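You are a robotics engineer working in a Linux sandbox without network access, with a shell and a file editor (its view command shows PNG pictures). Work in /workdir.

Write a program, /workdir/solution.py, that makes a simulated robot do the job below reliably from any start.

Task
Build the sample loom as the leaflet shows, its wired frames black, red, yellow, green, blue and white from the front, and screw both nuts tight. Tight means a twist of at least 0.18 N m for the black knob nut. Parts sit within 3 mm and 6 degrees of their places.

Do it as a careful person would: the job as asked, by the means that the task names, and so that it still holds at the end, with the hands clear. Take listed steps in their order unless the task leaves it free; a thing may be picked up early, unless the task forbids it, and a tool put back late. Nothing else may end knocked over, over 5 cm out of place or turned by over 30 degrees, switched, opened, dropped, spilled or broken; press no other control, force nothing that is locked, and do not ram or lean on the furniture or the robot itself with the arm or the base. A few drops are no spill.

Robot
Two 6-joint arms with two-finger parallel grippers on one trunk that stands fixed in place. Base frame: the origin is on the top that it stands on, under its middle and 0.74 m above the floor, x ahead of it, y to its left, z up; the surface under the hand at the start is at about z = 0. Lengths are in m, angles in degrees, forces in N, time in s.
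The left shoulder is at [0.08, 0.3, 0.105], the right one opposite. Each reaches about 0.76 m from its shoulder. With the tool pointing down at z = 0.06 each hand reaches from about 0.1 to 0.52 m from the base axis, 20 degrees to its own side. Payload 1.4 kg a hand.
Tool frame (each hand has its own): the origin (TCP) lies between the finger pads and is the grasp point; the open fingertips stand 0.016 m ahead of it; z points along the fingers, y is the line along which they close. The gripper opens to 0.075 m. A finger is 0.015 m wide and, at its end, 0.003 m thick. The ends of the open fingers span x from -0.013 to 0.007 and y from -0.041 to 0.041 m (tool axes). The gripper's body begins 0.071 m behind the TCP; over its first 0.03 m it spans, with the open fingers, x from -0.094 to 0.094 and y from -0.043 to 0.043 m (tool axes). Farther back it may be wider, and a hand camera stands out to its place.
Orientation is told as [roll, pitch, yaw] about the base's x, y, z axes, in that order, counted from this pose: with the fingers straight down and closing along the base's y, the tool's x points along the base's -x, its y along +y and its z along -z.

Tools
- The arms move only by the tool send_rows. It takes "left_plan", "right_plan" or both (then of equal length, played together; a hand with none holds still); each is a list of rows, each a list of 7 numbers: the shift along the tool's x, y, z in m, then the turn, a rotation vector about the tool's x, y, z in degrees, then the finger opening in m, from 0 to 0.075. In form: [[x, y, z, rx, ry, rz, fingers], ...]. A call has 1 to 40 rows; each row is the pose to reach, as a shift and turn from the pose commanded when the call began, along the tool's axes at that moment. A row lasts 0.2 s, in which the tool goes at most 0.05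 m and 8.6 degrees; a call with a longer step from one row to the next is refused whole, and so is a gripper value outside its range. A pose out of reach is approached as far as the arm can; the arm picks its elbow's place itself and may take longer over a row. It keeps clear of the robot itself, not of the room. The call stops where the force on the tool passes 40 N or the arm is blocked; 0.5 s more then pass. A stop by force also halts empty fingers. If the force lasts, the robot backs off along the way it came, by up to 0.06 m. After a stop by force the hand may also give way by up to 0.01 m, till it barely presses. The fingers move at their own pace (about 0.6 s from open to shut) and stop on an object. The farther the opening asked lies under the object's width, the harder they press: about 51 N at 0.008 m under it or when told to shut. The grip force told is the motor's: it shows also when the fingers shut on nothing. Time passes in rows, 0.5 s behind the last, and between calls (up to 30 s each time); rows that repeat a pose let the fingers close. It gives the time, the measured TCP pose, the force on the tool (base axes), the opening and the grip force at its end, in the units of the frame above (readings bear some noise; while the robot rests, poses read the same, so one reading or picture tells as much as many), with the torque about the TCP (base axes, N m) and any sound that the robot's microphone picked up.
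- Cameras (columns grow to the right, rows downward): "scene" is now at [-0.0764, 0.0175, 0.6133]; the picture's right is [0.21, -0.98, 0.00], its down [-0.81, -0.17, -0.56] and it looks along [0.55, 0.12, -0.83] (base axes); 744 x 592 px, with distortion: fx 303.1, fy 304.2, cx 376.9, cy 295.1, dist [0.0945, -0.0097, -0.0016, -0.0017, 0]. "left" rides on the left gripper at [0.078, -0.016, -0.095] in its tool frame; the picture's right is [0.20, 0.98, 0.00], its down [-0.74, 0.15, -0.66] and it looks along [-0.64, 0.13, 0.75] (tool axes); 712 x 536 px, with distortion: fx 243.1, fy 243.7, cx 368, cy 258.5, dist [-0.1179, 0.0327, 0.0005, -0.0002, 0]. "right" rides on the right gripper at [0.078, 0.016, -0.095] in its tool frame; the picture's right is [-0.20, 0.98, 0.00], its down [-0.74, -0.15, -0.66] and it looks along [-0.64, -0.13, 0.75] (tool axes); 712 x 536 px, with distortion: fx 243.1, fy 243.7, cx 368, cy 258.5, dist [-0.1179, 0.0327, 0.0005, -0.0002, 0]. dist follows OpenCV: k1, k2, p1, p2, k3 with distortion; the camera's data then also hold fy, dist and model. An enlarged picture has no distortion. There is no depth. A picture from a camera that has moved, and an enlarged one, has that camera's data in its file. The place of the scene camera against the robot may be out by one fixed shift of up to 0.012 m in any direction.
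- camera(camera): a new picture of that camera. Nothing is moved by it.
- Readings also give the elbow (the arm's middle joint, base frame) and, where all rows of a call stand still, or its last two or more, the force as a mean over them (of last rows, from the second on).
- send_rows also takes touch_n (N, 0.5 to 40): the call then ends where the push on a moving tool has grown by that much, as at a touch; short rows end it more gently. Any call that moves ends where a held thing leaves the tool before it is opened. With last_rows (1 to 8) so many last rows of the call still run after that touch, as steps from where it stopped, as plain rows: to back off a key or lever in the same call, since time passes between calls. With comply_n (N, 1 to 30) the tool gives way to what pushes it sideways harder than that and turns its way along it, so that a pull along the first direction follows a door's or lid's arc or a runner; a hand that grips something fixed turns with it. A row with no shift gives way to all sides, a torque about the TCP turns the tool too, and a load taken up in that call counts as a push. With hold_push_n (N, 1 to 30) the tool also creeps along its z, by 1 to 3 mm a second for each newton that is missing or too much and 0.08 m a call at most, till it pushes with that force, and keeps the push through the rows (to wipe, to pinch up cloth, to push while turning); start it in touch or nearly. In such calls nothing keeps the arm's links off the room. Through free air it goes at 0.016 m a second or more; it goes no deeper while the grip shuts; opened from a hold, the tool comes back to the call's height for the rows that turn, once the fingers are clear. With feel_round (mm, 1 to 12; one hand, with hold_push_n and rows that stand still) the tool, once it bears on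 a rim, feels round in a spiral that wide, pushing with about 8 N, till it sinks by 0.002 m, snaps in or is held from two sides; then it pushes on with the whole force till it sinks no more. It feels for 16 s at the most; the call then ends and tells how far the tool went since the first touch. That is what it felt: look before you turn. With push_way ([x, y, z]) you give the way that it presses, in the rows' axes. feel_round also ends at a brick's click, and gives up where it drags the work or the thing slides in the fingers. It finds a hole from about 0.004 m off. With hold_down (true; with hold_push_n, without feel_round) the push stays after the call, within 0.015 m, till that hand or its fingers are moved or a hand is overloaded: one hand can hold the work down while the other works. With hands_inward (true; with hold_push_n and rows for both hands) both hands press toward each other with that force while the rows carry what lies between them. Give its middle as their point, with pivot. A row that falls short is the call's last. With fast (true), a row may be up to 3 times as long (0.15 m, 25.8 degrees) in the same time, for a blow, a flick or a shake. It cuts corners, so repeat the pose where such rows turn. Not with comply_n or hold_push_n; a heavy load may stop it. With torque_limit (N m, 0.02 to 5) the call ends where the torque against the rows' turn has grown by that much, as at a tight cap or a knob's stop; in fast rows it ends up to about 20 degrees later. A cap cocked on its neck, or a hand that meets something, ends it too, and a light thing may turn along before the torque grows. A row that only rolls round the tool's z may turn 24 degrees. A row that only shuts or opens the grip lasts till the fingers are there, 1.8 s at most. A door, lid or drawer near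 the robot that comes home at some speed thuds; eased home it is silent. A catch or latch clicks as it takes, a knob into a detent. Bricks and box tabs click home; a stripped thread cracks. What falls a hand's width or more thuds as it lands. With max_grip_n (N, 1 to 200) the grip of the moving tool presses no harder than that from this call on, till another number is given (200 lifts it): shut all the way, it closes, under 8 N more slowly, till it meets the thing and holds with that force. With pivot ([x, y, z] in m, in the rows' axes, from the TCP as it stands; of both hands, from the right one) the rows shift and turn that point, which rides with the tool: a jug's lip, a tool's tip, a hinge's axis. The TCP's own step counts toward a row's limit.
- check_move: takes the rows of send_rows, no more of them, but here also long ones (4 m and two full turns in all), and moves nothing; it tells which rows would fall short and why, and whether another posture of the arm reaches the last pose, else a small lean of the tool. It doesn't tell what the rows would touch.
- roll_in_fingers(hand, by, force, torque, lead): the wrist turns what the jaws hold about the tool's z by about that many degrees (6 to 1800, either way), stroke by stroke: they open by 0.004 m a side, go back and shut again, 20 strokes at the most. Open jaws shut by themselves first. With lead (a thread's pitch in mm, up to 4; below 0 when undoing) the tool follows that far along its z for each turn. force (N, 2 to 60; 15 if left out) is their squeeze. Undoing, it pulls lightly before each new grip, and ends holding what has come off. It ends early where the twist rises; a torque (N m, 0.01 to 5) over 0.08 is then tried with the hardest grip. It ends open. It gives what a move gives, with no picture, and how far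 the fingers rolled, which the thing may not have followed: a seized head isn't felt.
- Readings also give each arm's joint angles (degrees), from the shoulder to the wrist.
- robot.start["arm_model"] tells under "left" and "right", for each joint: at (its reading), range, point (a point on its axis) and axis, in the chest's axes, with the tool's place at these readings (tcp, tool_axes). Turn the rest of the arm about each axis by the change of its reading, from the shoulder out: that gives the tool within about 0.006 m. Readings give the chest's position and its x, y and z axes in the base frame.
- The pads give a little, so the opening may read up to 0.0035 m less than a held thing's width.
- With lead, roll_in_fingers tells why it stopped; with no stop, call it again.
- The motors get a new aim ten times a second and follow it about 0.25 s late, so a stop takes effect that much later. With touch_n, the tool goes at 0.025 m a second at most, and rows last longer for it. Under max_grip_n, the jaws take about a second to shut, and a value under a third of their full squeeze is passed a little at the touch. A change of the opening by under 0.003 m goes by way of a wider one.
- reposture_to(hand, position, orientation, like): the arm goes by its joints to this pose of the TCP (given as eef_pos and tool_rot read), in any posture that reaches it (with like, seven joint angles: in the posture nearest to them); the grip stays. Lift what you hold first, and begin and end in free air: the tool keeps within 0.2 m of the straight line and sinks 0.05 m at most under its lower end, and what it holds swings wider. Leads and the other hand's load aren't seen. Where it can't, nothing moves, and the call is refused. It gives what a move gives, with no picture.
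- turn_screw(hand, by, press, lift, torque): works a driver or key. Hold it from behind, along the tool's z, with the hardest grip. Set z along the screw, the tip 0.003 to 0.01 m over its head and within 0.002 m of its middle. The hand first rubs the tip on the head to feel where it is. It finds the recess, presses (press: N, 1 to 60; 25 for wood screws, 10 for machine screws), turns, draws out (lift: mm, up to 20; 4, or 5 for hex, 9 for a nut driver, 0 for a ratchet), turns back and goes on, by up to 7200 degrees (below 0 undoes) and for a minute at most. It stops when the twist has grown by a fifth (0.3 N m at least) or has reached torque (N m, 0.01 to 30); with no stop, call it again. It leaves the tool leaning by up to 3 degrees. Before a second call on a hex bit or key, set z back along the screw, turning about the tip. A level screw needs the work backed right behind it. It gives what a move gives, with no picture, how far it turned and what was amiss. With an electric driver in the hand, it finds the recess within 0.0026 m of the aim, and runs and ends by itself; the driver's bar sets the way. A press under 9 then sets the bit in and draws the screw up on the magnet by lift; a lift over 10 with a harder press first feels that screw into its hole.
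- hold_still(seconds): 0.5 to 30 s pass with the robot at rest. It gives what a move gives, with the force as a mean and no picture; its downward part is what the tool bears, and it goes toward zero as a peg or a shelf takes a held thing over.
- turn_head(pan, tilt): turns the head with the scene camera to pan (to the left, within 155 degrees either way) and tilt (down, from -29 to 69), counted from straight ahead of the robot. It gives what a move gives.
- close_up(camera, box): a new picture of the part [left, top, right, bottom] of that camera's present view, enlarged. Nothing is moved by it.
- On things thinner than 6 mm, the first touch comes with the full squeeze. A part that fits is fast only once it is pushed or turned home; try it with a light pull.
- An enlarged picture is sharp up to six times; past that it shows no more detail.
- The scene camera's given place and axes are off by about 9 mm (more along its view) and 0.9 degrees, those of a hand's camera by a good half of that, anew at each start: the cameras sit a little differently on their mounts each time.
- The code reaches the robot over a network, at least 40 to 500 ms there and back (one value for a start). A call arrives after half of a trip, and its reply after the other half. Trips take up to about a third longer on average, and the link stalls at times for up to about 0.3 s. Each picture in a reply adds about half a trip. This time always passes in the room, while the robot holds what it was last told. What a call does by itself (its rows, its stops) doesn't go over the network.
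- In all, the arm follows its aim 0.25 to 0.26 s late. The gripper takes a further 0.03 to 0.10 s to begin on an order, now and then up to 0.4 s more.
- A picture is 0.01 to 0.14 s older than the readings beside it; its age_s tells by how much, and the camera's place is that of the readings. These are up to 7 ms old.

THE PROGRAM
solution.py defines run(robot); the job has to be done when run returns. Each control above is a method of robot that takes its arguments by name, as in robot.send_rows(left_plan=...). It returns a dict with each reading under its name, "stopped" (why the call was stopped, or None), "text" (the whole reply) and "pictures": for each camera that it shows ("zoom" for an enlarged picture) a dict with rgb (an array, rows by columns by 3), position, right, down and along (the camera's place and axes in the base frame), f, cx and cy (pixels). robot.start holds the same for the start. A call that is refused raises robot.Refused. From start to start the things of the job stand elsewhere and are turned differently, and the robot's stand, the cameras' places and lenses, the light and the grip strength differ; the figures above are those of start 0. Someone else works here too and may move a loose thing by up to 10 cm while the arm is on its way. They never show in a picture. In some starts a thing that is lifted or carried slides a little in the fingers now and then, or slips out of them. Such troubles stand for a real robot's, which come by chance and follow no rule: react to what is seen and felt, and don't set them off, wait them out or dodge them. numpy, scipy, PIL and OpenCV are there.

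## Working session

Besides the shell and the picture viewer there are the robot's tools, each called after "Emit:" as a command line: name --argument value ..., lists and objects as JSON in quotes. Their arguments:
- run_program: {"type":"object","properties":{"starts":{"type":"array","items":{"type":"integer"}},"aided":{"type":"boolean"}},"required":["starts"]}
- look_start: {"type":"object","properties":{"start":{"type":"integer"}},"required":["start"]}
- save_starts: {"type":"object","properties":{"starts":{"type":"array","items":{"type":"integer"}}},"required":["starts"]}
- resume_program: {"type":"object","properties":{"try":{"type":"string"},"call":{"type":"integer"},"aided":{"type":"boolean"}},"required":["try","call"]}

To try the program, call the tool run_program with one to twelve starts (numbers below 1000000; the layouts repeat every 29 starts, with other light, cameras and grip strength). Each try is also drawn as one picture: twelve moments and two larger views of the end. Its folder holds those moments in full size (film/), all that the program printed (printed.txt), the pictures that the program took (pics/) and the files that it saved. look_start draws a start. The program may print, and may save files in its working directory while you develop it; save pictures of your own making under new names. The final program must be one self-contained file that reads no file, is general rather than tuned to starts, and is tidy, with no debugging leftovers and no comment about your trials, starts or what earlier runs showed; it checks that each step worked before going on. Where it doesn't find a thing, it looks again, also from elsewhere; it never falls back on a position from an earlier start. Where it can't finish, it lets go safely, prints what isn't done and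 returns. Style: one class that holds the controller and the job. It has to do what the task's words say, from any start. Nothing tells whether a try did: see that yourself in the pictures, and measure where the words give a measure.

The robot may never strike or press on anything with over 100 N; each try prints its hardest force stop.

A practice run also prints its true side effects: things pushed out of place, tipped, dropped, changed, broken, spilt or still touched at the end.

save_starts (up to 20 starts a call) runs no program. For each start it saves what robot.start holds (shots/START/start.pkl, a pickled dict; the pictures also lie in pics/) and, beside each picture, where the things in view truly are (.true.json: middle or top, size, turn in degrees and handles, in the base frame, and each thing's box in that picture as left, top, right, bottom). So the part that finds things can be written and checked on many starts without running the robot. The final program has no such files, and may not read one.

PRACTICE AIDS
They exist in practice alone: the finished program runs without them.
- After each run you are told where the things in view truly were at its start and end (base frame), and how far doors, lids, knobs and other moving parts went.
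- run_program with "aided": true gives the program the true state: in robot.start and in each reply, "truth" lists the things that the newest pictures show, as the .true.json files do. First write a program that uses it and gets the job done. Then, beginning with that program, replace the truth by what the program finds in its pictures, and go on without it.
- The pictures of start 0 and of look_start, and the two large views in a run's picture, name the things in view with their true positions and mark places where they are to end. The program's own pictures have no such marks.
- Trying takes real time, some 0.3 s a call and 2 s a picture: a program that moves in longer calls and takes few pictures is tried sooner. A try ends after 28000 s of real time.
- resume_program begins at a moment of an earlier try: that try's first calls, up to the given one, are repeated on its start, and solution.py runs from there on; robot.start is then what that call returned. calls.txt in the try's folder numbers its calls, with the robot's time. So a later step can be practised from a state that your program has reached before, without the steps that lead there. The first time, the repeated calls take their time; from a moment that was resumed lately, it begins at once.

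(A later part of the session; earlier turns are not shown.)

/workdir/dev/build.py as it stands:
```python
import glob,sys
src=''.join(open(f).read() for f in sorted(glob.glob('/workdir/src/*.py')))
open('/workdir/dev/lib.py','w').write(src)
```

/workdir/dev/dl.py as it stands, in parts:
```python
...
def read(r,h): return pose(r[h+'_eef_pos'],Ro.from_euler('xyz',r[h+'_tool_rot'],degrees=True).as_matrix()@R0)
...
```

```bash
cd /workdir; sed -n 1960,2460p solution.py
```

```text
                i = totals.argmin()
                if totals[i] < (best.cost if best else np.inf):
                    best = SimpleNamespace(arm=arm, part=part, seat=None, cost=totals[i], width=width,
                                           grip=grips[k[i]], spot=places[i] @ poses[turn[i]], tips=lean % 90 != 0)
        return best

    def plan_rescue(self, part):
        """The best arm and grip to take up a part that cannot be fitted as it lies and set it down better; or None."""
        lift = self.way_out(part)
        options = [(arm, grip.tools, grip.width,
                    grip.costs + self.taking_costs(arm, part, grip.tools, grip.width, lift))
                   for arm in self.arms for grip in rescue_grips(part.name, part.shape, arm.camera.T)]
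        job = self.parking(part, options)
        if job:
            job.lift = lift
        return job

    def blindness(self, arm, part, tools):
        """A cost for the ends of a held part that the hand's camera would not see."""
        low, high = part.shape.low, part.shape.high
        ends = np.diag(np.arange(3) == np.argmax(high - low)) @ np.array([low, high]).T * 0.87
        ends = ends.T + [0, 0, low[2]]
        lens = self.lenses[arm.hand]
        spots = pixels(lens, carry(inverse(tools @ arm.camera.T), ends), pose())
        return 0.7 * (~in_picture(lens, spots, 25)).sum(1)

    def widest(self, job, tools, most):
        """How wide the fingers can open at the tool poses without coming near other things."""
        obstacles = self.obstacles(job.arm, job.part)
        for extra in np.arange(most, 0.005, -0.002):
            fingers = hand_balls(job.arm.camera.T, job.width + extra)[0]
            if min(clearance(tools, fingers, obstacles, False).min() - 0.003, clearance(tools, fingers, []).min()) > 0:
                break
        return min(OPEN, job.width + extra)

    # ------------------------------------------------------------ taking and giving

    def lose(self, part):
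        if among(part, self.things):
            part.T, part.parent, part.seat = place_of(part), None, None
            self.things = [body for body in self.things if body is not part]
            self.lost.append(part)

    def miss(self, part):
        self.lose(part)
        part.missed.append(part.T[:3, 3])

    def pick(self, job):
        arm, part, focus = job.arm, job.part, inverse(job.grip)
        self.take_up(arm)
        tool = place_of(part) @ job.grip
        rise = height_to_clear(tool, part.shape, place_of(part))
        arm.opening = self.widest(job, withdrawn(np.array([tool] * 2), [0, 0.012]), 0.024)
        self.travel(arm, self.postures(arm, withdrawn(tool, rise)))
        self.loosen(part, spread([1.5, 1.5, 0.2], [0.2, 0.2, 1.5]))
        if not self.inspect(arm, part, 0.44 if part.name == 'nut' else 0.36, spread([8, 8, 4], [3, 3, 6])):
            self.miss(part)
            raise Setback('it is not where it was')
        self.job = job
        self.settle(arm, withdrawn(place_of(part) @ job.grip, rise) @ focus, focus, sizes(2, 1.5))
        self.glide(arm, [withdrawn(place_of(part) @ job.grip, 0.003)], 8)
        if not self.inspect(arm, part, 0.33, spread([5, 5, 2], [2, 2, 4])):
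            self.miss(part)
            raise Setback('it is not between the fingers')
        self.settle(arm, place_of(part), focus, sizes(1, 0.8))
        slip = gap(pose(), inverse(arm.tool.T) @ place_of(part) @ job.grip) * SLIDES
        self.set_fingers(arm, 0, max_grip_n=FULL_GRIP)
        arm.least = max(0.002, job.width - 0.005)
        if not arm.least < arm.width < job.width + 0.003:
            self.miss(part)
            raise Setback('the fingers did not close on it')
        self.put(part, arm.tool.T @ nudge(slip) @ focus, spread([1.5, 0.3, 1.5], [0.5, 2, 0.5]), arm.tool)
        arm.load, part.lever, part.seat, part.missed = part, adjoint(job.grip), None, []
        if part.fallen and clearance(place_of(part)[None], part.shape.balls, placed(self.sides()), False)[0] < 2 * MM:
            self.ease_out(job)
        else:
            self.glide(arm, [job.lift @ arm.tool.T], 6)
        self.check_load(job)

    def ease_out(self, job):
        """Lifts a part that may be wedged in the loom; it is levelled first, and rocked if a side frame comes along."""
        arm, part = job.arm, job.part
        for scatter in (0, 1, 1, 1, 1.5, 1.5, 1.5):
            T = place_of(part)
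            steps = self.rng.standard_normal((20, 6)) * sizes(1, 2.5) * scatter
            rocks = (levelled(T) if T[2, 2] > 0.96 else T) @ nudge(steps)
            rocks[:, 2, 3] += (carry(T, part.shape.corners) - carry(rocks, part.shape.corners))[..., 2].max(1) / 2
            costs = self.posture_costs(arm, [rocks @ inverse(part.T)], arm.width, self.fixtures(part))
            self.draw(job, [*rocks[costs < np.inf], T][0])
            if self.draw(job, job.lift @ place_of(part)):
                return
        self.release(job, None)
        raise Setback('it is wedged in the loom')

    def draw(self, job, goal):
        """Leads the held part to a pose in small steps. Goes back and returns False if a side frame comes along."""
        part, start = job.part, place_of(job.part)
        count = int(np.abs(carry(goal, part.shape.corners) - carry(start, part.shape.corners)).max() / 0.005) + 1
        steps = between(start, goal, np.arange(count + 1) / count)
        for index in range(1, count + 1):
            self.glide(job.arm, [steps[index] @ inverse(part.T)], 3, False)
            if self.sides_rise(job) > 0.003:
                self.glide(job.arm, [steps[max(0, index - 2)] @ inverse(part.T)], 3, False)
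                return False
        return True

    def sides_rise(self, job):
        """How far an end of a side frame has come up out of its groove."""
        sides, ends = self.sides(), np.outer(BOTH, (0.1, 0, 0))
        self.expect_shifts(job)
        for side in sides:
            self.loosen(side, spread([0, 0, 2.5], [1, 1.2, 0]))
        self.watch(job)
        return max(carry(inverse(side.seat) @ side.T, ends)[:, 2].max() for side in sides)

    def check_load(self, job):
        """Finds how the part sits in the hand now."""
        self.expect_slip(job, 0.6)
        self.inspect(job.arm, job.part, 0.35, WIDE_SLIP)

    def release(self, job, parent):
        arm, part = job.arm, job.part
        self.set_fingers(arm, self.widest(job, withdrawn(np.array([arm.tool.T] * 2), [0, 0.012]), 0.016))
        self.put(part, place_of(part), spread(1.5, 1.2), parent)
        arm.load = None

    def withdraw(self, job):
        """Takes the open hand up and away from a part."""
        self.job = None
        rise = height_to_clear(job.arm.tool.T, job.part.shape, place_of(job.part)) - 0.008
        self.glide(job.arm, [withdrawn(job.arm.tool.T, rise)], 6, False)

    def set_down(self, job):
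        """Leaves the held part on a free spot, upright if that can be."""
        arm, part = job.arm, job.part
        way = self.parking(part, [(arm, inverse(part.T)[None], job.width, np.zeros(1))])
        if way is None:
            raise Setback('no free spot to set it down')
        self.travel(arm, self.postures(arm, raised(way.spot, 0.035) @ inverse(part.T)))
        self.check_load(job)
        self.look_at(arm, part)
        self.settle(arm, raised(way.spot, 0.015), part.T, sizes(2, 0.8))
        self.glide(arm, [raised(way.spot, -0.004) @ inverse(part.T)], 3, False)
        self.release(job, None)
        self.put(part, upright(part.name, way.spot), spread(2.5, 2))
        part.fallen = True
        self.withdraw(job)
        if way.tips:
            self.lose(part)

    # ------------------------------------------------------------ fitting

    def sides(self):
        """The side frames that are in the loom, the right one first."""
        return [body for body in self.marks if body.name == 'side']

    def seat_of(self, job):
        """Where the part belongs; what lies across the side frames goes by where these really stand."""
        if job.part.name in ('side', 'rail', 'nut'):
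            return self.base.T @ job.seat
        x, _, z = job.seat[:3, 3]
        right, left = (carry(side.T, np.array([(x, 0, z - 0.016)]))[0] for side in self.sides())
        middle = np.r_[(left + right)[:2] / 2, z]
        return self.base.T @ pose(middle, rot('z', np.arctan2(right[0] - left[0], left[1] - right[1]) / DEG))

    def error(self, job, station):
        """The step from where the held part is to a station."""
        return gap(place_of(job.part) @ job.turn, self.seat_of(job) @ station)

    def end_errors(self, job):
        """How far each of the part's two ends is from where it belongs."""
        ends = np.outer(BOTH, {'side': (0.11, 0, 0), 'nut': (0, 0.01, 0)}.get(job.part.name, (0, 0.071, 0)))
        return carry(inverse(self.seat_of(job)) @ place_of(job.part) @ job.turn, ends) - ends

    def shortfall(self, job):
        return self.end_errors(job)[:, 2].max()

    def tool_at(self, job, station):
        return self.seat_of(job) @ station @ inverse(job.part.T @ job.turn)

    def far_end(self, job, axis):
        """The end of the part, along an axis of the base, that the hand's camera looks toward."""
        return 1 if place_of(job.arm.camera)[:3, 2] @ self.base.T[:3, axis] > 0 else -1

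    def line_up(self, job, station, tolerance, focus=pose()):
        """Looks and corrects until the held part is at a station, judged at a point of the part."""
        for _ in range(4):
            if not self.watch(job):
                raise Setback('the part does not show against the loom')
            before, goal = job.arm.read, self.seat_of(job) @ station @ focus
            if (np.abs(gap(place_of(job.part) @ job.turn @ focus, goal)) > tolerance).any():
                self.settle(job.arm, goal, job.part.T @ job.turn @ focus, 0.85 * tolerance)
            if joint_distance(job.arm.read, before) < 0.003:
                return

    def slide(self, job, stations, pace=2.0):
        """Leads the held part through stations where it may touch the loom."""
        self.glide(job.arm, [self.tool_at(job, station) for station in stations], pace, False)

    def descend(self, job, stations):
        """Goes down through stations in short moves; a part that is held up is rubbed about under a light push."""
        for station in stations:
            self.slide(job, [station], 4)
            if self.error(job, station)[2] < -HELD_UP:
                level = raised(station, -self.error(job, station)[2] - 0.005)
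                self.slide(job, [level @ offset(x, y, yaw=yaw) for x, y, yaw in RUB] + [station])
            if self.error(job, station)[2] < -HELD_UP:
                break
        self.measure(job)

    def measure(self, job):
        self.expect_shifts(job)
        self.watch(job)

    def expect_slip(self, job, slip):
        """A held part can slide and turn between the pads; every other way they bring it back to the middle."""
        kept = 0.6 + 0.4 * SLIDES
        job.part.T = nudge(gap(pose(), job.part.T @ job.grip) * kept) @ inverse(job.grip)
        self.fade(job.part, kept, spread([slip, 0.25, slip], [0.4, 1.6 * slip, 0.4]))

    def expect_shifts(self, job):
        """Touching may have shifted the base, the side frames in their grooves and the part in the fingers."""
        self.loosen(self.base, spread([1, 1, 0], [0, 0, 0.3]))
        self.loosen(job.arm.tool, spread(0.5, 0.1))
        self.expect_slip(job, 0.8)
        for side in self.sides():
            self.put(side, self.base.T @ side.seat, SIDE_PLAY, self.base)

    def stations(self, name, seat):
        """The poses, told from its seat, that a part's way has to allow for."""
        if name == 'side':
            lean = 7 * np.sign(seat[1, 3])
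            return [offset(z=32, roll=lean), offset(z=15, roll=lean), offset()]
        if name == 'nut':
            return [offset(z=28, yaw=STROKE / 2), offset(z=12, yaw=STROKE / 2), offset(z=6), offset(yaw=-STROKE / 2)]
        return [offset(z=ENTRY[name] + 15), offset(z=ENTRY[name] / 2), offset()]

    def lower_side(self, job):
        """One corner goes into the groove first and is slid against its walls; the rest follows it down."""
        out, end = np.sign(job.seat[1, 3]), self.far_end(job, 0)
        corner = offset(x=124 * end, y=-6 * out)

        def station(back, aside, z, roll, pitch):
            return corner @ offset(-back * end, aside * out, z, roll * out, pitch * end) @ inverse(corner)

        self.line_up(job, station(5, 3, 14, 7, 4), sizes([1.5, 1, 1.5], [1.2, 0.8, 0.4]))
        self.slide(job, [station(5, 3, 6.5, 7, 4), station(5, -3.5, 6, 7, 4), station(5, -1.5, -1, 3, 4),
                         station(-2.5, -0.5, -1, 2, 4)])
        self.measure(job)
        self.slide(job, [station(-1.5, 0, -1, 1, 2), station(-0.5, 0, -2, 0, 0)], 3)
        self.measure(job)
        if self.shortfall(job) > SEATED:
            self.slide(job, [offset(x * end, y, -2, yaw=yaw) for x, y, yaw in RUB] + [offset(z=-2)])
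            self.measure(job)

    def lower_beam(self, job):
        self.line_up(job, offset(z=ENTRY[job.part.name] + 3), sizes([0.7, 1, 1.5], [1, 6, 0.4]))
        self.descend(job, [offset(z=z) for z in (37, 27, 18, 10, -1.5)])

    def lower_across(self, job):
        """One end goes into its notch first and is moved up to its side frame, which leaves room for the other.

        The outermost frames have a tall tooth on one side only, and are led down along it.
        """
        entry, end = ENTRY[job.part.name], self.far_end(job, 1)
        inward = -np.sign(job.seat[0, 3]) * (job.part.name in ('black', 'white'))
        self.line_up(job, offset(y=-4 * end, z=entry + 10, roll=-4 * end), sizes([0.7, 1.2, 1.5], [0.8, 1.2, 0.4]))
        self.slide(job, [offset(y=y * end, z=entry - 0.5, roll=-4 * end) for y in (-4, 2.5)])
        inside = offset(0.5 * inward, 0.7 * end, entry - 12)
        self.descend(job, [inside])
        if self.shortfall(job) > inside[2, 3] + 0.006:
            raise Setback('it did not enter the notches')
        self.descend(job, [offset(2 * inward * (z > 40), z=z, pitch=-inward * (z > 40))
                           for z in (57, 45, 30, 14, -1.5) if z < entry - 18])

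    def lower_rail(self, job):
        """One hole goes over its stud first; the other follows as the rail is brought level."""
        end = self.far_end(job, 1)
        hole = offset(y=STUD * end)

        def station(z, roll):
            return hole @ offset(z=z, roll=-roll * end) @ inverse(hole)

        self.line_up(job, station(26.5, 2.5), sizes([0.45, 0.45, 1], [0.6, 1.5, 0.25]), hole)
        self.slide(job, [station(18.5, 2.5)])
        self.measure(job)
        if (inverse(self.seat_of(job)) @ place_of(job.part) @ job.turn @ hole)[2, 3] > 0.0225:
            raise Setback('the first hole missed its stud')
        self.line_up(job, station(18, 2.5), sizes([0.45, 1.5, 1.2], [0.8, 1.5, 0.4]), inverse(hole))
        self.descend(job, [station(15, 0.3), station(7, 0), offset(z=-1.5)])

    def lower_nut(self, job):
        """The nut is set on the stud and turned under a light push, which lets it find the thread."""
        self.line_up(job, offset(z=16, yaw=STROKE / 2), sizes([0.5, 0.5, 1], [1, 1, 5]))
        self.slide(job, [offset(z=z, yaw=STROKE / 2) for z in (11, 6)])
        self.slide(job, [offset(z=5.5, yaw=yaw) for yaw in np.linspace(STROKE / 2, -STROKE / 2, 11)], 9)
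        self.measure(job)

    def confirm(self, job):
        """Looks at a part that was let go, and takes it as fitted if it lies in its seat."""
        part = job.part
        self.loosen(self.base, spread([1, 1, 0], [0, 0, 0.3]))
        if not self.look_at(job.arm, part, spread(5, 4))[1]:
            self.park(job.arm)
            self.put(part, self.seat_of(job) @ inverse(job.turn), spread(2, 2), self.base)
            if not self.look_at(job.arm, part)[1]:
                raise Setback('it does not show in its seat')
        if (np.abs(self.end_errors(job)) > [0.003, 0.004, SEATED]).any():
            raise Setback('it does not lie in its seat')
        part.seated = True
        self.put(part, self.seat_of(job), SIDE_PLAY, self.base)
        self.marks += [part] * (part.name in ('side', 'rail'))

    # ------------------------------------------------------------ screwing

    def tool_round(self, job, yaw, push=0.0):
        """The tool's pose at a nut that is on its stud."""
        return pose(place_of(job.part)[:3, 3], self.base.T[:3, :3]) @ offset(z=-push, yaw=yaw) @ job.hold

    def turn_to(self, job, start, end, push=0.0, free=False):
        yaws = np.linspace(start, end, int(abs(end - start) / 7.4) + 2)[1:]
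        self.glide(job.arm, [self.tool_round(job, yaw, push) for yaw in yaws], 22, free)

    def twist(self, job):
        """The torque with which the nut holds against the hand, as the motors feel it."""
        hand = job.arm.hand
        lever = job.arm.tool.T[:3, 3] - place_of(job.part)[:3, 3]
        return (self.reply[hand + '_ft_torque'] + np.cross(lever, self.reply[hand + '_wrist_force']))[2]

    def nut_height(self, job):
        return job.part.T[2, 3] - job.seat[2, 3]

    def reach_nut(self, job):
        """Brings the open fingers round a nut that is on its stud already."""
        self.take_up(job.arm)
        job.arm.opening = job.width + 0.02
        self.travel(job.arm, self.postures(job.arm, withdrawn(self.tool_round(job, -STROKE / 2), 0.035)))
        if not self.look_at_nut(job):
            self.lose(job.part)
            raise Setback('it is not on its stud')
        self.job = job
        self.glide(job.arm, [self.tool_round(job, -STROKE / 2)])

    def look_at_nut(self, job):
        self.loosen(self.base, spread([0.5, 0.5, 0], [0, 0, 0.3]))
        return self.look_at(job.arm, job.part, spread([0, 0, 3], 0))[1]

    def tighten(self, job):
        """Turns the nut in small steps with the full grip. Returns the yaw reached and whether it is tight."""
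        self.set_fingers(job.arm, 0, max_grip_n=FULL_GRIP)
        yaw, firm = STROKE / 2, 0
        while firm < 2 and yaw > 0:
            self.turn_to(job, yaw, yaw - 2.5, 1.5)
            yaw -= 2.5
            twist = self.twist(job)
            firm += twist > TIGHT
            if twist < TIGHT / 2 and yaw <= STROKE / 2 - 5 and not firm:
                break
        return yaw, firm >= 2

    def screw_down(self, job):
        """Runs the nut down in strokes, with a grip so light that it slips when the nut meets the rail."""
        arm, nut, heights = job.arm, job.part, []
        self.put(nut, self.base.T @ raised(job.seat, self.nut_height(job)), spread([0.15, 0.15, 1], 0.3), self.base)
        for stroke in range(60):
            self.turn_to(job, -STROKE / 2, STROKE / 2, free=True)
            if stroke % 2 == 0:
                if not self.look_at_nut(job):
                    raise Setback('it does not show between the fingers')
                heights.append(self.nut_height(job))
            yaw, tight = self.tighten(job) if self.nut_height(job) < 0.0018 else (STROKE / 2, False)
            if not tight:
                self.set_fingers(arm, 0, max_grip_n=LIGHT_GRIP)
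                self.turn_to(job, yaw, -STROKE / 2, 3 if self.nut_height(job) > 0.0075 else 0.5)
            self.set_fingers(arm, job.width + 0.014, max_grip_n=FULL_GRIP)
            if tight:
                nut.seated = True
                return self.withdraw(job)
            if len(heights) > 4 and heights[-5] - heights[-1] < 0.0008:
                break
            nut.T = raised(nut.T, -min(PITCH * STROKE / 360, max(0, self.nut_height(job))))
            self.loosen(nut, spread([0, 0, 0.3], 0))
        raise Setback('the nut does not run down')

    # ------------------------------------------------------------ the job

    def choose(self, name, seat):
        """Plans the next move of a part of that name; one that lies at this seat or has fallen goes before the others.

        A part that cannot well be fitted as it lies is first taken up and set down better.
        """
        for patience in (6, 6, 8, 10, 12, np.inf):
            self.hunt((name,))
            parts = [part for part in self.things if part.name == name and not part.seated]
            there = [part for part in parts if np.linalg.norm((self.base.T @ seat - place_of(part))[:3, 3]) < 0.03]
            parts = [part for part in parts if part.fallen] or there or parts
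            job = min(filter(None, [self.plan(part, seat) for part in parts]), key=lambda job: job.cost, default=None)
            if job and (job.cost < patience or not job.part.fallen):
                return job
            rescue = self.plan_rescue(job.part if job else parts[0])
            if job and (rescue is None or rescue.cost > job.cost):
                return job
            if rescue is None:
                self.miss(parts[0])
                break
            self.pick(rescue)
            self.set_down(rescue)
        raise Setback('no grip reaches both the part and its place')

    def fit_part(self, name, seat):
        self.hunt(('base',))
        job = self.job or self.choose(name, seat)
        if name == 'nut' and np.array_equal(job.part.seat, seat):
            self.reach_nut(job)
            return self.screw_down(job)
        if job.arm.load is None:
            self.pick(job)
        job.tries += 1
        self.travel(job.arm, self.postures(job.arm, self.tool_at(job, self.stations(name, seat)[0])))
        self.check_load(job)
        self.expect_shifts(job)
        {'side': self.lower_side, 'warp': self.lower_beam, 'cloth': self.lower_beam, 'rail': self.lower_rail,
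         'nut': self.lower_nut}.get(name, self.lower_across)(job)
        if self.shortfall(job) > (0.0105 if name == 'nut' else SEATED):
            raise Setback('it does not go down')
        self.release(job, self.base)
        job.part.seat, job.part.fallen = seat, False
        if name == 'nut':
            return self.screw_down(job)
        self.withdraw(job)
        self.confirm(job)

    def recover(self):
        """After a setback, takes an empty hand away from what it was at, or a held part up out of the loom."""
        job = self.job
        if job is None:
            return
        arm = job.arm
        if arm.load is not None and arm.width < arm.least:
            arm.load, job.part.fallen = None, True
            self.lose(job.part)
        if arm.load is None:
            self.set_fingers(arm, max(arm.opening, job.width + 0.012), max_grip_n=FULL_GRIP)
            return self.withdraw(job)
        if job.seat is None:
            return self.set_down(job)
        error = self.seat_of(job) @ self.stations(job.part.name, job.seat)[0] - place_of(job.part)
        if np.linalg.norm(error[:2, 3]) < 0.03 and error[2, 3] > 0.002:
            self.glide(arm, [raised(arm.tool.T, error[2, 3])], 5, False)
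        if job.tries >= TRIES_PER_GRIP:
            arm.shunned.append(arm.joints)
            self.set_down(job)
            self.lose(job.part)

    def insist(self, what, action, *arguments):
        """Tries a step again after each setback."""
        patience = ATTEMPTS
        while patience > 0:
            try:
                self.recover()
                return action(*arguments)
            except Setback as trouble:
                print(f'{what}: {trouble}')
                patience -= trouble.weight
        raise Setback(f'{what}: too many setbacks')

    def leave(self):
        """Lets go of what is still held and takes both hands clear."""
        if self.job is not None:
            self.set_down(self.job)
        for arm in self.arms:
            self.park(arm)

    def do_step(self, name, seat):
        self.insist(name, self.fit_part, name, seat)
        if name == 'side' and len(self.sides()) == 2:
            self.insist('looking where the side frames stood', self.look_again)

    def build(self):
        left = list(STEPS)
        try:
            self.insist('lifting the hands', self.first_move)
            self.insist('finding the kit', self.survey)
            while left:
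                self.do_step(*left[0])
                left.pop(0)
        except (Setback, ArithmeticError, LookupError, ValueError) as trouble:
            print(f'Not done: {", ".join(name for name, _ in left)} ({trouble})')
        try:
            self.insist('taking the hands clear', self.leave)
        except Setback as trouble:
            print(f'Not done: taking the hands clear ({trouble})')


def run(robot):
    LoomBuilder(robot).build()
```

```bash
cd /workdir; python3 - <<'E'
s=open('solution.py').read()
print(max(len(l) for l in s.splitlines()), 'open(' in s, 'truth' in s, 'import dev' in s, s.count('\n\n\n\n'))
E
grep -n -B3 -A1 '^# ------' solution.py | grep -c .; ls src; tail -c 200 src/$(ls src | sed -n 3p)
```

```text
120 False False False 1
59
a_geometry.py
b_solids.py
c_kit.py
d_vision.py
e1_search.py
e2_trace.py
f1_grips.py
f2_paths.py
g_robot.py
h_look.py
i_plan.py
j_job.py
one]
            distance = np.sqrt((np.maximum(beyond, 0) ** 2).sum(1)) + np.minimum(beyond.max(1), 0)
            least[which] = np.minimum(least[which], (distance - radii).min(1))
    return least
```

```bash
cd /workdir; python3 - <<'E'
import glob,re
for f in sorted(glob.glob('src/*.py')):
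    s=open(f).read()
    print(f, repr(s[:12]), repr(s[-12:]))
E
cat dev/build.py
```

```text
src/a_geometry.py '"""Builds th' 'q).min(-1)\n\n'
src/b_solids.py '\n# ---------' 'ormal, met\n\n'
src/c_kit.py '\n\n# --------' 'eturn least\n'
src/d_vision.py '\n# ---------' 'ates[best])\n'
src/e1_search.py '\n\n# --------' 'um(-1))[1]]\n'
src/e2_trace.py '\n\n# --------' ' 3), body.T\n'
src/f1_grips.py '\n\n# --------' 'axis=0) > 0\n'
src/f2_paths.py '\n\n# --------' 'return best\n'
src/g_robot.py '\n\n# --------' 'return True\n'
src/h_look.py '\n    def cal' ' WIDE_SLIP)\n'
src/i_plan.py '\n    # -----' 'th + extra)\n'
src/j_job.py '\n    # -----' 'ot).build()\n'
import glob,sys
src=''.join(open(f).read() for f in sorted(glob.glob('/workdir/src/*.py')))
open('/workdir/dev/lib.py','w').write(src)
```

```bash
cd /workdir; python3 - <<'E'
s=open('src/c_kit.py').read(); open('src/c_kit.py','w').write(s[1:]+'\n')
E
python3 dev/build.py; cp dev/lib.py solution.py; python3 - <<'E'
s=open('/workdir/solution.py').read()
print(s.count('\n\n\n\n'))
import importlib.util
sp=importlib.util.spec_from_file_location('s','/workdir/solution.py'); m=importlib.util.module_from_spec(sp); sp.loader.exec_module(m); print(m.run)
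E
md5sum solution.py
```

```text
0
<function run at 0x7f315b58cea0>
49348d94aa9d9b4aef4e9e0f2241b661  solution.py
```

Emit:
run_program --starts '[210,211,212,213,214,215,216,217,218,219]'

```text
start 210: the program ran to its end; ended at 1767 s after 962 calls; force stops 0; side effects: none; picture: runs/034_start210/film.png
truly, at the start (base frame, m): loom base middle [0.385, 0.03, 0.078], turned -93.0 degrees; loom side frame middle [0.355, 0.424, 0.064], turned -90.0 degrees; loom side frame middle [0.355, 0.372, 0.064], turned -90.0 degrees; red heddle shaft middle [0.457, -0.192, 0.047], turned -90.0 degrees; yellow heddle shaft middle [0.352, -0.192, 0.047], turned -90.0 degrees; green heddle shaft middle [0.492, -0.192, 0.047], turned -90.0 degrees; blue heddle shaft middle [0.422, -0.192, 0.047], turned -90.0 degrees; black reed middle [0.527, -0.192, 0.047], turned -90.0 degrees; white raddle middle [0.387, -0.192, 0.047], turned -90.0 degrees; purple warp beam middle [0.164, 0.067, 0.016], turned 97.0 degrees; bare cloth beam middle [0.22, -0.178, 0.016], turned -168.0 degrees; cross bar middle [0.279, 0.28, 0.008], turned 2.0 degrees; cross bar middle [0.291, 0.328, 0.008], turned -3.0 degrees; top rail middle [0.231, 0.203, 0.006], turned 7.0 degrees; black knob nut middle [0.414, 0.285, 0.008], turned -93.0 degrees; black knob nut middle [0.51, 0.29, 0.008], turned 68.0 degrees
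truly, at the end (base frame, m): loom base middle [0.385, 0.029, 0.078], turned -93.0 degrees; loom side frame middle [0.39, 0.1, 0.074], turned -93.0 degrees; loom side frame middle [0.382, -0.042, 0.074], turned -93.0 degrees; red heddle shaft middle [0.362, 0.03, 0.087], turned -93.0 degrees; yellow heddle shaft middle [0.378, 0.03, 0.087], turned -93.0 degrees; green heddle shaft middle [0.393, 0.03, 0.087], turned -93.0 degrees; blue heddle shaft middle [0.409, 0.028, 0.087], turned -93.0 degrees; black reed middle [0.343, 0.031, 0.087], turned -93.0 degrees; white raddle middle [0.427, 0.026, 0.087], turned -93.0 degrees; bare cloth beam middle [0.306, 0.033, 0.051], turned -93.0 degrees; cross bar middle [0.496, 0.022, 0.068], turned 87.0 degrees; cross bar middle [0.275, 0.035, 0.068], turned -93.0 degrees; top rail middle [0.386, 0.029, 0.137], turned -93.0 degrees; black knob nut middle [0.38, -0.072, 0.151], turned -99.0 degrees; black knob nut middle [0.391, 0.13, 0.151], turned 71.0 degrees
bar: it is not where it was
rail: the hand was stopped

start 211: the program ran to its end; ended at 1374 s after 907 calls; force stops 0; side effects: none; picture: runs/034_start211/film.png
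truly, at the start (base frame, m): loom base middle [0.345, 0.128, 0.078], turned -91.0 degrees; loom side frame middle [0.355, 0.524, 0.064], turned -90.0 degrees; loom side frame middle [0.334, 0.447, 0.058], turned -90.0 degrees; red heddle shaft middle [0.458, -0.092, 0.047], turned -90.0 degrees; yellow heddle shaft middle [0.353, -0.092, 0.047], turned -90.0 degrees; green heddle shaft middle [0.493, -0.092, 0.047], turned -90.0 degrees; blue heddle shaft middle [0.423, -0.092, 0.047], turned -90.0 degrees; black reed middle [0.528, -0.092, 0.047], turned -90.0 degrees; white raddle middle [0.388, -0.092, 0.047], turned -90.0 degrees; purple warp beam middle [0.3, -0.124, 0.016], turned -88.0 degrees; bare cloth beam middle [0.178, -0.171, 0.016], turned -86.0 degrees; cross bar middle [0.267, 0.366, 0.008], turned -2.0 degrees; cross bar middle [0.267, 0.413, 0.008], turned -3.0 degrees; top rail middle [0.342, 0.31, 0.006], turned 1.0 degrees; black knob nut middle [0.442, 0.402, 0.008], turned -94.0 degrees; black knob nut middle [0.493, 0.375, 0.008], turned -96.0 degrees
truly, at the end (base frame, m): loom base middle [0.345, 0.128, 0.078], turned -91.0 degrees; loom side frame middle [0.346, 0.199, 0.074], turned -91.0 degrees; loom side frame middle [0.344, 0.057, 0.074], turned -91.0 degrees; red heddle shaft middle [0.321, 0.129, 0.087], turned -91.0 degrees; yellow heddle shaft middle [0.337, 0.128, 0.087], turned -91.0 degrees; green heddle shaft middle [0.353, 0.127, 0.087], turned -91.0 degrees; blue heddle shaft middle [0.369, 0.128, 0.087], turned -91.0 degrees; black reed middle [0.303, 0.128, 0.087], turned -91.0 degrees; white raddle middle [0.387, 0.128, 0.087], turned -91.0 degrees; bare cloth beam middle [0.266, 0.129, 0.051], turned -91.0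 degrees; cross bar middle [0.235, 0.13, 0.068], turned -91.0 degrees; cross bar middle [0.456, 0.126, 0.068], turned -91.0 degrees; top rail middle [0.345, 0.129, 0.137], turned -90.0 degrees; black knob nut middle [0.346, 0.229, 0.151], turned -77.0 degrees; black knob nut middle [0.343, 0.027, 0.151], turned -118.0 degrees

start 212: the program ran to its end; ended at 1451 s after 993 calls; force stops 0; side effects: none; picture: runs/034_start212/film.png
truly, at the start (base frame, m): loom base middle [0.365, 0.04, 0.078], turned -90.0 degrees; loom side frame middle [0.355, 0.424, 0.064], turned -90.0 degrees; loom side frame middle [0.355, 0.372, 0.064], turned -90.0 degrees; red heddle shaft middle [0.457, -0.192, 0.047], turned -90.0 degrees; yellow heddle shaft middle [0.352, -0.192, 0.047], turned -90.0 degrees; green heddle shaft middle [0.492, -0.192, 0.047], turned -90.0 degrees; blue heddle shaft middle [0.422, -0.192, 0.047], turned -90.0 degrees; black reed middle [0.527, -0.192, 0.047], turned -90.0 degrees; white raddle middle [0.387, -0.192, 0.047], turned -90.0 degrees; purple warp beam middle [0.139, -0.057, 0.016], turned 105.0 degrees; bare cloth beam middle [0.276, -0.221, 0.016], turned 81.0 degrees; cross bar middle [0.229, 0.31, 0.008], turned -4.0 degrees; cross bar middle [0.422, 0.332, 0.008], turned 2.0 degrees; top rail middle [0.299, 0.22, 0.006], turned 4.0 degrees; black knob nut middle [0.461, 0.204, 0.008], turned -79.0 degrees; black knob nut middle [0.464, 0.275, 0.008], turned 135.0 degrees
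truly, at the end (base frame, m): loom base middle [0.365, 0.04, 0.078], turned -90.0 degrees; loom side frame middle [0.365, 0.111, 0.074], turned -90.0 degrees; loom side frame middle [0.366, -0.031, 0.074], turned -90.0 degrees; red heddle shaft middle [0.341, 0.039, 0.087], turned -90.0 degrees; yellow heddle shaft middle [0.357, 0.04, 0.087], turned -90.0 degrees; green heddle shaft middle [0.373, 0.04, 0.087], turned -90.0 degrees; blue heddle shaft middle [0.389, 0.041, 0.087], turned -90.0 degrees; black reed middle [0.324, 0.04, 0.087], turned -90.0 degrees; white raddle middle [0.407, 0.04, 0.087], turned -90.0 degrees; bare cloth beam middle [0.286, 0.039, 0.051], turned 90.0 degrees; cross bar middle [0.255, 0.04, 0.068], turned -90.0 degrees; cross bar middle [0.476, 0.04, 0.068], turned -90.0 degrees; top rail middle [0.366, 0.039, 0.137], turned -90.0 degrees; black knob nut middle [0.365, -0.061, 0.151], turned -104.0 degrees; black knob nut middle [0.365, 0.141, 0.151], turned 133.0 degrees
warp: it does not lie in its seat
bar: it does not go down
bar: it does not go down
bar: it does not go down
rail: it is not where it was

start 213: the program ran to its end; ended at 1538 s after 1003 calls; force stops 0; side effects: none; picture: runs/034_start213/film.png
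truly, at the start (base frame, m): loom base middle [0.389, 0.105, 0.078], turned -91.0 degrees; loom side frame middle [0.335, 0.499, 0.058], turned -89.0 degrees; loom side frame middle [0.355, 0.422, 0.064], turned -90.0 degrees; red heddle shaft middle [0.457, -0.142, 0.047], turned -90.0 degrees; yellow heddle shaft middle [0.352, -0.142, 0.047], turned -90.0 degrees; green heddle shaft middle [0.492, -0.142, 0.047], turned -90.0 degrees; blue heddle shaft middle [0.422, -0.142, 0.047], turned -90.0 degrees; black reed middle [0.527, -0.142, 0.047], turned -90.0 degrees; white raddle middle [0.387, -0.142, 0.047], turned -90.0 degrees; purple warp beam middle [0.156, -0.192, 0.016], turned 3.0 degrees; bare cloth beam middle [0.135, -0.053, 0.016], turned -59.0 degrees; cross bar middle [0.306, 0.31, 0.008], turned 1.0 degrees; cross bar middle [0.27, 0.366, 0.008], turned 9.0 degrees; top rail middle [0.311, 0.262, 0.006], turned -1.0 degrees; black knob nut middle [0.436, 0.346, 0.008], turned -86.0 degrees; black knob nut middle [0.461, 0.277, 0.008], turned 5.0 degrees
truly, at the end (base frame, m): loom base middle [0.39, 0.105, 0.078], turned -91.0 degrees; loom side frame middle [0.391, 0.176, 0.074], turned -91.0 degrees; loom side frame middle [0.39, 0.034, 0.074], turned -91.0 degrees; red heddle shaft middle [0.366, 0.106, 0.087], turned -91.0 degrees; yellow heddle shaft middle [0.382, 0.106, 0.087], turned -91.0 degrees; green heddle shaft middle [0.399, 0.105, 0.087], turned -91.0 degrees; blue heddle shaft middle [0.414, 0.106, 0.087], turned -91.0 degrees; black reed middle [0.348, 0.107, 0.087], turned -91.0 degrees; white raddle middle [0.432, 0.106, 0.087], turned -91.0 degrees; bare cloth beam middle [0.311, 0.106, 0.051], turned -91.0 degrees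; cross bar middle [0.501, 0.105, 0.068], turned 89.0 degrees; cross bar middle [0.279, 0.106, 0.068], turned -91.0 degrees; top rail middle [0.39, 0.105, 0.137], turned -91.0 degrees; black knob nut middle [0.389, 0.004, 0.151], turned -115.0 degrees; black knob nut middle [0.391, 0.206, 0.151], turned -7.0 degrees
warp: it does not lie in its seat
rail: it slipped out of the fingers
nut: it does not go down

start 214: the program ran to its end; ended at 1759 s after 1033 calls; force stops 0; side effects: none; picture: runs/034_start214/film.png
truly, at the start (base frame, m): loom base middle [0.38, 0.001, 0.078], turned -92.0 degrees; loom side frame middle [0.341, 0.397, 0.058], turned -90.0 degrees; loom side frame middle [0.355, 0.322, 0.064], turned -90.0 degrees; red heddle shaft middle [0.458, -0.242, 0.047], turned -90.0 degrees; yellow heddle shaft middle [0.353, -0.242, 0.047], turned -90.0 degrees; green heddle shaft middle [0.493, -0.242, 0.047], turned -90.0 degrees; blue heddle shaft middle [0.423, -0.242, 0.047], turned -90.0 degrees; black reed middle [0.528, -0.242, 0.047], turned -90.0 degrees; white raddle middle [0.388, -0.242, 0.047], turned -90.0 degrees; purple warp beam middle [0.235, -0.265, 0.016], turned -90.0 degrees; bare cloth beam middle [0.136, 0.008, 0.016], turned -62.0 degrees; cross bar middle [0.302, 0.223, 0.008], turned 5.0 degrees; cross bar middle [0.268, 0.282, 0.008], turned -4.0 degrees; top rail middle [0.337, 0.162, 0.006], turned 1.0 degrees; black knob nut middle [0.432, 0.245, 0.008], turned -69.0 degrees; black knob nut middle [0.491, 0.189, 0.008], turned -107.0 degrees
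truly, at the end (base frame, m): loom base middle [0.38, 0.001, 0.078], turned -92.0 degrees; loom side frame middle [0.382, 0.073, 0.074], turned -92.0 degrees; loom side frame middle [0.378, -0.07, 0.074], turned -92.0 degrees; red heddle shaft middle [0.356, 0.001, 0.087], turned -92.0 degrees; yellow heddle shaft middle [0.372, 0.001, 0.087], turned -92.0 degrees; green heddle shaft middle [0.388, 0.0, 0.087], turned -92.0 degrees; blue heddle shaft middle [0.404, 0.0, 0.087], turned -92.0 degrees; black reed middle [0.338, 0.002, 0.087], turned -92.0 degrees; white raddle middle [0.422, -0.001, 0.087], turned -92.0 degrees; bare cloth beam middle [0.3, 0.004, 0.051], turned -92.0 degrees; cross bar middle [0.491, -0.002, 0.068], turned -92.0 degrees; cross bar middle [0.269, 0.006, 0.068], turned -92.0 degrees; top rail middle [0.38, 0.002, 0.137], turned -92.0 degrees; black knob nut middle [0.384, 0.102, 0.151], turned -78.0 degrees; black knob nut middle [0.376, -0.099, 0.151], turned -137.0 degrees
cloth: it slipped out of the fingers
bar: it is not between the fingers
rail: the first hole missed its stud

start 215: the program ran to its end; ended at 1571 s after 866 calls; force stops 0; side effects: none; picture: runs/034_start215/film.png
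truly, at the start (base frame, m): loom base middle [0.381, 0.138, 0.078], turned -89.0 degrees; loom side frame middle [0.377, 0.55, 0.058], turned -89.0 degrees; loom side frame middle [0.348, 0.472, 0.064], turned -90.0 degrees; red heddle shaft middle [0.457, -0.092, 0.047], turned -90.0 degrees; yellow heddle shaft middle [0.352, -0.092, 0.047], turned -90.0 degrees; green heddle shaft middle [0.492, -0.092, 0.047], turned -90.0 degrees; blue heddle shaft middle [0.422, -0.092, 0.047], turned -90.0 degrees; black reed middle [0.527, -0.092, 0.047], turned -90.0 degrees; white raddle middle [0.387, -0.092, 0.047], turned -90.0 degrees; purple warp beam middle [0.265, -0.135, 0.016], turned -78.0 degrees; bare cloth beam middle [0.133, -0.036, 0.016], turned 58.0 degrees; cross bar middle [0.322, 0.374, 0.008], turned -5.0 degrees; cross bar middle [0.3, 0.421, 0.008], turned -4.0 degrees; top rail middle [0.365, 0.31, 0.006], turned 6.0 degrees; black knob nut middle [0.444, 0.414, 0.008], turned -89.0 degrees; black knob nut middle [0.507, 0.399, 0.008], turned -107.0 degrees
truly, at the end (base frame, m): loom base middle [0.381, 0.138, 0.078], turned -89.0 degrees; loom side frame middle [0.381, 0.209, 0.074], turned -89.0 degrees; loom side frame middle [0.383, 0.067, 0.074], turned -89.0 degrees; red heddle shaft middle [0.358, 0.139, 0.087], turned -89.0 degrees; yellow heddle shaft middle [0.374, 0.138, 0.087], turned -89.0 degrees; green heddle shaft middle [0.39, 0.138, 0.087], turned -89.0 degrees; blue heddle shaft middle [0.406, 0.139, 0.087], turned -89.0 degrees; black reed middle [0.34, 0.138, 0.087], turned -89.0 degrees; white raddle middle [0.424, 0.14, 0.087], turned -89.0 degrees; bare cloth beam middle [0.302, 0.136, 0.051], turned 91.0 degrees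; cross bar middle [0.493, 0.139, 0.068], turned -89.0 degrees; cross bar middle [0.271, 0.136, 0.068], turned -89.0 degrees; top rail middle [0.382, 0.139, 0.137], turned -89.0 degrees; black knob nut middle [0.38, 0.239, 0.151], turned -80.0 degrees; black knob nut middle [0.383, 0.037, 0.151], turned -140.0 degrees

start 216: the program ran to its end; ended at 1586 s after 993 calls; force stops 0; side effects: none; picture: runs/034_start216/film.png
truly, at the start (base frame, m): loom base middle [0.342, 0.146, 0.078], turned -91.0 degrees; loom side frame middle [0.334, 0.551, 0.058], turned -87.0 degrees; loom side frame middle [0.355, 0.472, 0.064], turned -90.0 degrees; red heddle shaft middle [0.457, -0.092, 0.047], turned -90.0 degrees; yellow heddle shaft middle [0.352, -0.092, 0.047], turned -90.0 degrees; green heddle shaft middle [0.492, -0.092, 0.047], turned -90.0 degrees; blue heddle shaft middle [0.422, -0.092, 0.047], turned -90.0 degrees; black reed middle [0.527, -0.092, 0.047], turned -90.0 degrees; white raddle middle [0.387, -0.092, 0.047], turned -90.0 degrees; purple warp beam middle [0.66, -0.047, 0.016], turned -81.0 degrees; bare cloth beam middle [0.132, -0.102, 0.016], turned 134.0 degrees; cross bar middle [0.266, 0.371, 0.008], turned -1.0 degrees; cross bar middle [0.226, 0.412, 0.008], turned -177.0 degrees; top rail middle [0.34, 0.307, 0.006], turned 0.0 degrees; black knob nut middle [0.409, 0.406, 0.008], turned 5.0 degrees; black knob nut middle [0.433, 0.358, 0.008], turned -91.0 degrees
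truly, at the end (base frame, m): loom base middle [0.348, 0.145, 0.078], turned -93.0 degrees; loom side frame middle [0.352, 0.217, 0.074], turned -93.0 degrees; loom side frame middle [0.345, 0.074, 0.074], turned -93.0 degrees; red heddle shaft middle [0.324, 0.146, 0.087], turned -93.0 degrees; yellow heddle shaft middle [0.34, 0.147, 0.087], turned -93.0 degrees; green heddle shaft middle [0.357, 0.146, 0.087], turned -93.0 degrees; blue heddle shaft middle [0.372, 0.146, 0.087], turned -93.0 degrees; black reed middle [0.307, 0.149, 0.087], turned -93.0 degrees; white raddle middle [0.39, 0.144, 0.087], turned -93.0 degrees; purple warp beam middle [0.428, 0.141, 0.051], turned -93.0 degrees; bare cloth beam middle [0.268, 0.149, 0.051], turned 87.0 degrees; cross bar middle [0.459, 0.14, 0.068], turned -93.0 degrees; cross bar middle [0.237, 0.151, 0.068], turned 87.0 degrees; top rail middle [0.347, 0.146, 0.137], turned -93.0 degrees; black knob nut middle [0.353, 0.246, 0.151], turned -1.0 degrees; black knob nut middle [0.343, 0.045, 0.151], turned -111.0 degrees
rail: the fingers did not close on it

start 217: the program ran to its end; ended at 1514 s after 831 calls; force stops 0; side effects: none; picture: runs/034_start217/film.png
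truly, at the start (base frame, m): loom base middle [0.349, 0.25, 0.078], turned -88.0 degrees; loom side frame middle [0.33, 0.652, 0.058], turned -93.0 degrees; loom side frame middle [0.355, 0.572, 0.064], turned -90.0 degrees; red heddle shaft middle [0.457, 0.008, 0.047], turned -90.0 degrees; yellow heddle shaft middle [0.352, 0.008, 0.047], turned -90.0 degrees; green heddle shaft middle [0.492, 0.008, 0.047], turned -90.0 degrees; blue heddle shaft middle [0.422, 0.008, 0.047], turned -90.0 degrees; black reed middle [0.527, 0.008, 0.047], turned -90.0 degrees; white raddle middle [0.387, 0.008, 0.047], turned -90.0 degrees; purple warp beam middle [0.29, -0.059, 0.016], turned 75.0 degrees; bare cloth beam middle [0.139, 0.07, 0.016], turned -169.0 degrees; cross bar middle [0.31, 0.479, 0.008], turned 1.0 degrees; cross bar middle [0.106, 0.468, 0.008], turned 12.0 degrees; top rail middle [0.341, 0.415, 0.006], turned -2.0 degrees; black knob nut middle [0.38, 0.522, 0.008], turned -4.0 degrees; black knob nut middle [0.445, 0.509, 0.008], turned -64.0 degrees
truly, at the end (base frame, m): loom base middle [0.349, 0.25, 0.078], turned -88.0 degrees; loom side frame middle [0.348, 0.321, 0.074], turned -88.0 degrees; loom side frame middle [0.352, 0.179, 0.074], turned -88.0 degrees; red heddle shaft middle [0.326, 0.249, 0.087], turned -88.0 degrees; yellow heddle shaft middle [0.342, 0.25, 0.087], turned -88.0 degrees; green heddle shaft middle [0.358, 0.249, 0.087], turned -88.0 degrees; blue heddle shaft middle [0.373, 0.251, 0.087], turned -88.0 degrees; black reed middle [0.308, 0.249, 0.087], turned -88.0 degrees; white raddle middle [0.392, 0.252, 0.087], turned -88.0 degrees; purple warp beam middle [0.43, 0.252, 0.051], turned 92.0 degrees; bare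 cloth beam middle [0.27, 0.247, 0.051], turned -88.0 degrees; cross bar middle [0.46, 0.253, 0.068], turned -88.0 degrees; cross bar middle [0.239, 0.246, 0.068], turned -88.0 degrees; top rail middle [0.349, 0.25, 0.137], turned -88.0 degrees; black knob nut middle [0.346, 0.351, 0.151], turned 26.0 degrees; black knob nut middle [0.352, 0.149, 0.151], turned -88.0 degrees

start 218: the program ran to its end; ended at 1750 s after 1015 calls; force stops 0; side effects: none; picture: runs/034_start218/film.png
truly, at the start (base frame, m): loom base middle [0.336, 0.084, 0.078], turned -88.0 degrees; loom side frame middle [0.365, 0.497, 0.058], turned -90.0 degrees; loom side frame middle [0.355, 0.422, 0.064], turned -90.0 degrees; red heddle shaft middle [0.457, -0.142, 0.047], turned -90.0 degrees; yellow heddle shaft middle [0.352, -0.142, 0.047], turned -90.0 degrees; green heddle shaft middle [0.492, -0.142, 0.047], turned -90.0 degrees; blue heddle shaft middle [0.422, -0.142, 0.047], turned -90.0 degrees; black reed middle [0.527, -0.142, 0.047], turned -90.0 degrees; white raddle middle [0.387, -0.142, 0.047], turned -90.0 degrees; purple warp beam middle [0.269, -0.15, 0.016], turned -82.0 degrees; bare cloth beam middle [0.19, -0.211, 0.016], turned -87.0 degrees; cross bar middle [0.307, 0.316, 0.008], turned 4.0 degrees; cross bar middle [0.281, 0.368, 0.008], turned 7.0 degrees; top rail middle [0.326, 0.255, 0.006], turned 6.0 degrees; black knob nut middle [0.419, 0.324, 0.008], turned -90.0 degrees; black knob nut middle [0.483, 0.298, 0.008], turned -97.0 degrees
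truly, at the end (base frame, m): loom base middle [0.336, 0.084, 0.078], turned -88.0 degrees; loom side frame middle [0.334, 0.155, 0.074], turned -88.0 degrees; loom side frame middle [0.339, 0.013, 0.074], turned -88.0 degrees; red heddle shaft middle [0.313, 0.082, 0.087], turned -88.0 degrees; yellow heddle shaft middle [0.328, 0.083, 0.087], turned -88.0 degrees; green heddle shaft middle [0.344, 0.083, 0.087], turned -88.0 degrees; blue heddle shaft middle [0.36, 0.084, 0.087], turned -88.0 degrees; black reed middle [0.294, 0.082, 0.087], turned -88.0 degrees; white raddle middle [0.379, 0.085, 0.087], turned -88.0 degrees; bare cloth beam middle [0.256, 0.081, 0.051], turned -88.0 degrees; cross bar middle [0.448, 0.088, 0.068], turned -88.0 degrees; cross bar middle [0.226, 0.081, 0.068], turned -88.0 degrees; top rail middle [0.336, 0.083, 0.137], turned -88.0 degrees; black knob nut middle [0.339, -0.017, 0.151], turned -137.0 degrees; black knob nut middle [0.333, 0.185, 0.151], turned -116.0 degrees
side: it slipped out of the fingers
side: it slipped out of the fingers

start 219: the program ran to its end; ended at 1512 s after 910 calls; force stops 0; side effects: none; picture: runs/034_start219/film.png
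truly, at the start (base frame, m): loom base middle [0.374, 0.053, 0.078], turned -91.0 degrees; loom side frame middle [0.263, 0.331, 0.058], turned -94.0 degrees; loom side frame middle [0.355, 0.372, 0.064], turned -90.0 degrees; red heddle shaft middle [0.457, -0.192, 0.047], turned -90.0 degrees; yellow heddle shaft middle [0.352, -0.192, 0.047], turned -90.0 degrees; green heddle shaft middle [0.492, -0.192, 0.047], turned -90.0 degrees; blue heddle shaft middle [0.422, -0.192, 0.047], turned -90.0 degrees; black reed middle [0.527, -0.192, 0.047], turned -90.0 degrees; white raddle middle [0.387, -0.192, 0.047], turned -90.0 degrees; purple warp beam middle [0.118, -0.05, 0.016], turned 82.0 degrees; bare cloth beam middle [0.201, -0.215, 0.016], turned 101.0 degrees; cross bar middle [0.256, 0.28, 0.008], turned -7.0 degrees; cross bar middle [0.415, 0.453, 0.008], turned -7.0 degrees; top rail middle [0.353, 0.213, 0.006], turned 2.0 degrees; black knob nut middle [0.44, 0.297, 0.008], turned -99.0 degrees; black knob nut middle [0.494, 0.279, 0.008], turned -69.0 degrees
truly, at the end (base frame, m): loom base middle [0.375, 0.053, 0.078], turned -91.0 degrees; loom side frame middle [0.376, 0.124, 0.074], turned -91.0 degrees; loom side frame middle [0.374, -0.018, 0.074], turned -91.0 degrees; red heddle shaft middle [0.351, 0.053, 0.087], turned -91.0 degrees; yellow heddle shaft middle [0.367, 0.053, 0.087], turned -91.0 degrees; green heddle shaft middle [0.383, 0.053, 0.087], turned -91.0 degrees; blue heddle shaft middle [0.399, 0.053, 0.087], turned -91.0 degrees; black reed middle [0.333, 0.053, 0.087], turned -91.0 degrees; white raddle middle [0.417, 0.052, 0.087], turned -91.0 degrees; bare cloth beam middle [0.295, 0.054, 0.051], turned 89.0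 degrees; cross bar middle [0.264, 0.054, 0.068], turned -91.0 degrees; cross bar middle [0.486, 0.053, 0.068], turned -91.0 degrees; top rail middle [0.375, 0.053, 0.137], turned -90.0 degrees; black knob nut middle [0.374, -0.048, 0.151], turned -129.0 degrees; black knob nut middle [0.376, 0.154, 0.151], turned -64.0 degrees
```

```bash
cd /workdir; ls runs/034_start212 runs/034_start212/film; ls runs/034_start212/pics | wc -l; ls runs/034_start212/pics | tail -4; tail -5 runs/034_start212/calls.txt | cut -c1-250; for d in runs/034_*; do echo $d $(grep -c 'Not done' $d/printed.txt) $(grep -c slipped $d/printed.txt); done
```

```text
runs/034_start212:
calls.txt
film
film.png
pics
printed.txt
solution.py

runs/034_start212/film:
00_0s.png
01_78s.png
02_121s.png
03_184s.png
04_258s.png
05_363s.png
06_456s.png
07_628s.png
08_866s.png
09_1072s.png
10_1253s.png
11_1451s.png
632
991_zoom.json
991_zoom.png
992_zoom.json
992_zoom.png
989 1439.1 s send_rows
990 1440.6 s send_rows
991 1449.3 s send_rows
992 1450.7 s send_rows
993 1451.4 s reposture_to
runs/034_start210 0 0
runs/034_start211 0 0
runs/034_start212 0 0
runs/034_start213 0 1
runs/034_start214 0 1
runs/034_start215 0 0
runs/034_start216 0 0
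runs/034_start217 0 0
runs/034_start218 0 2
runs/034_start219 0 0
```

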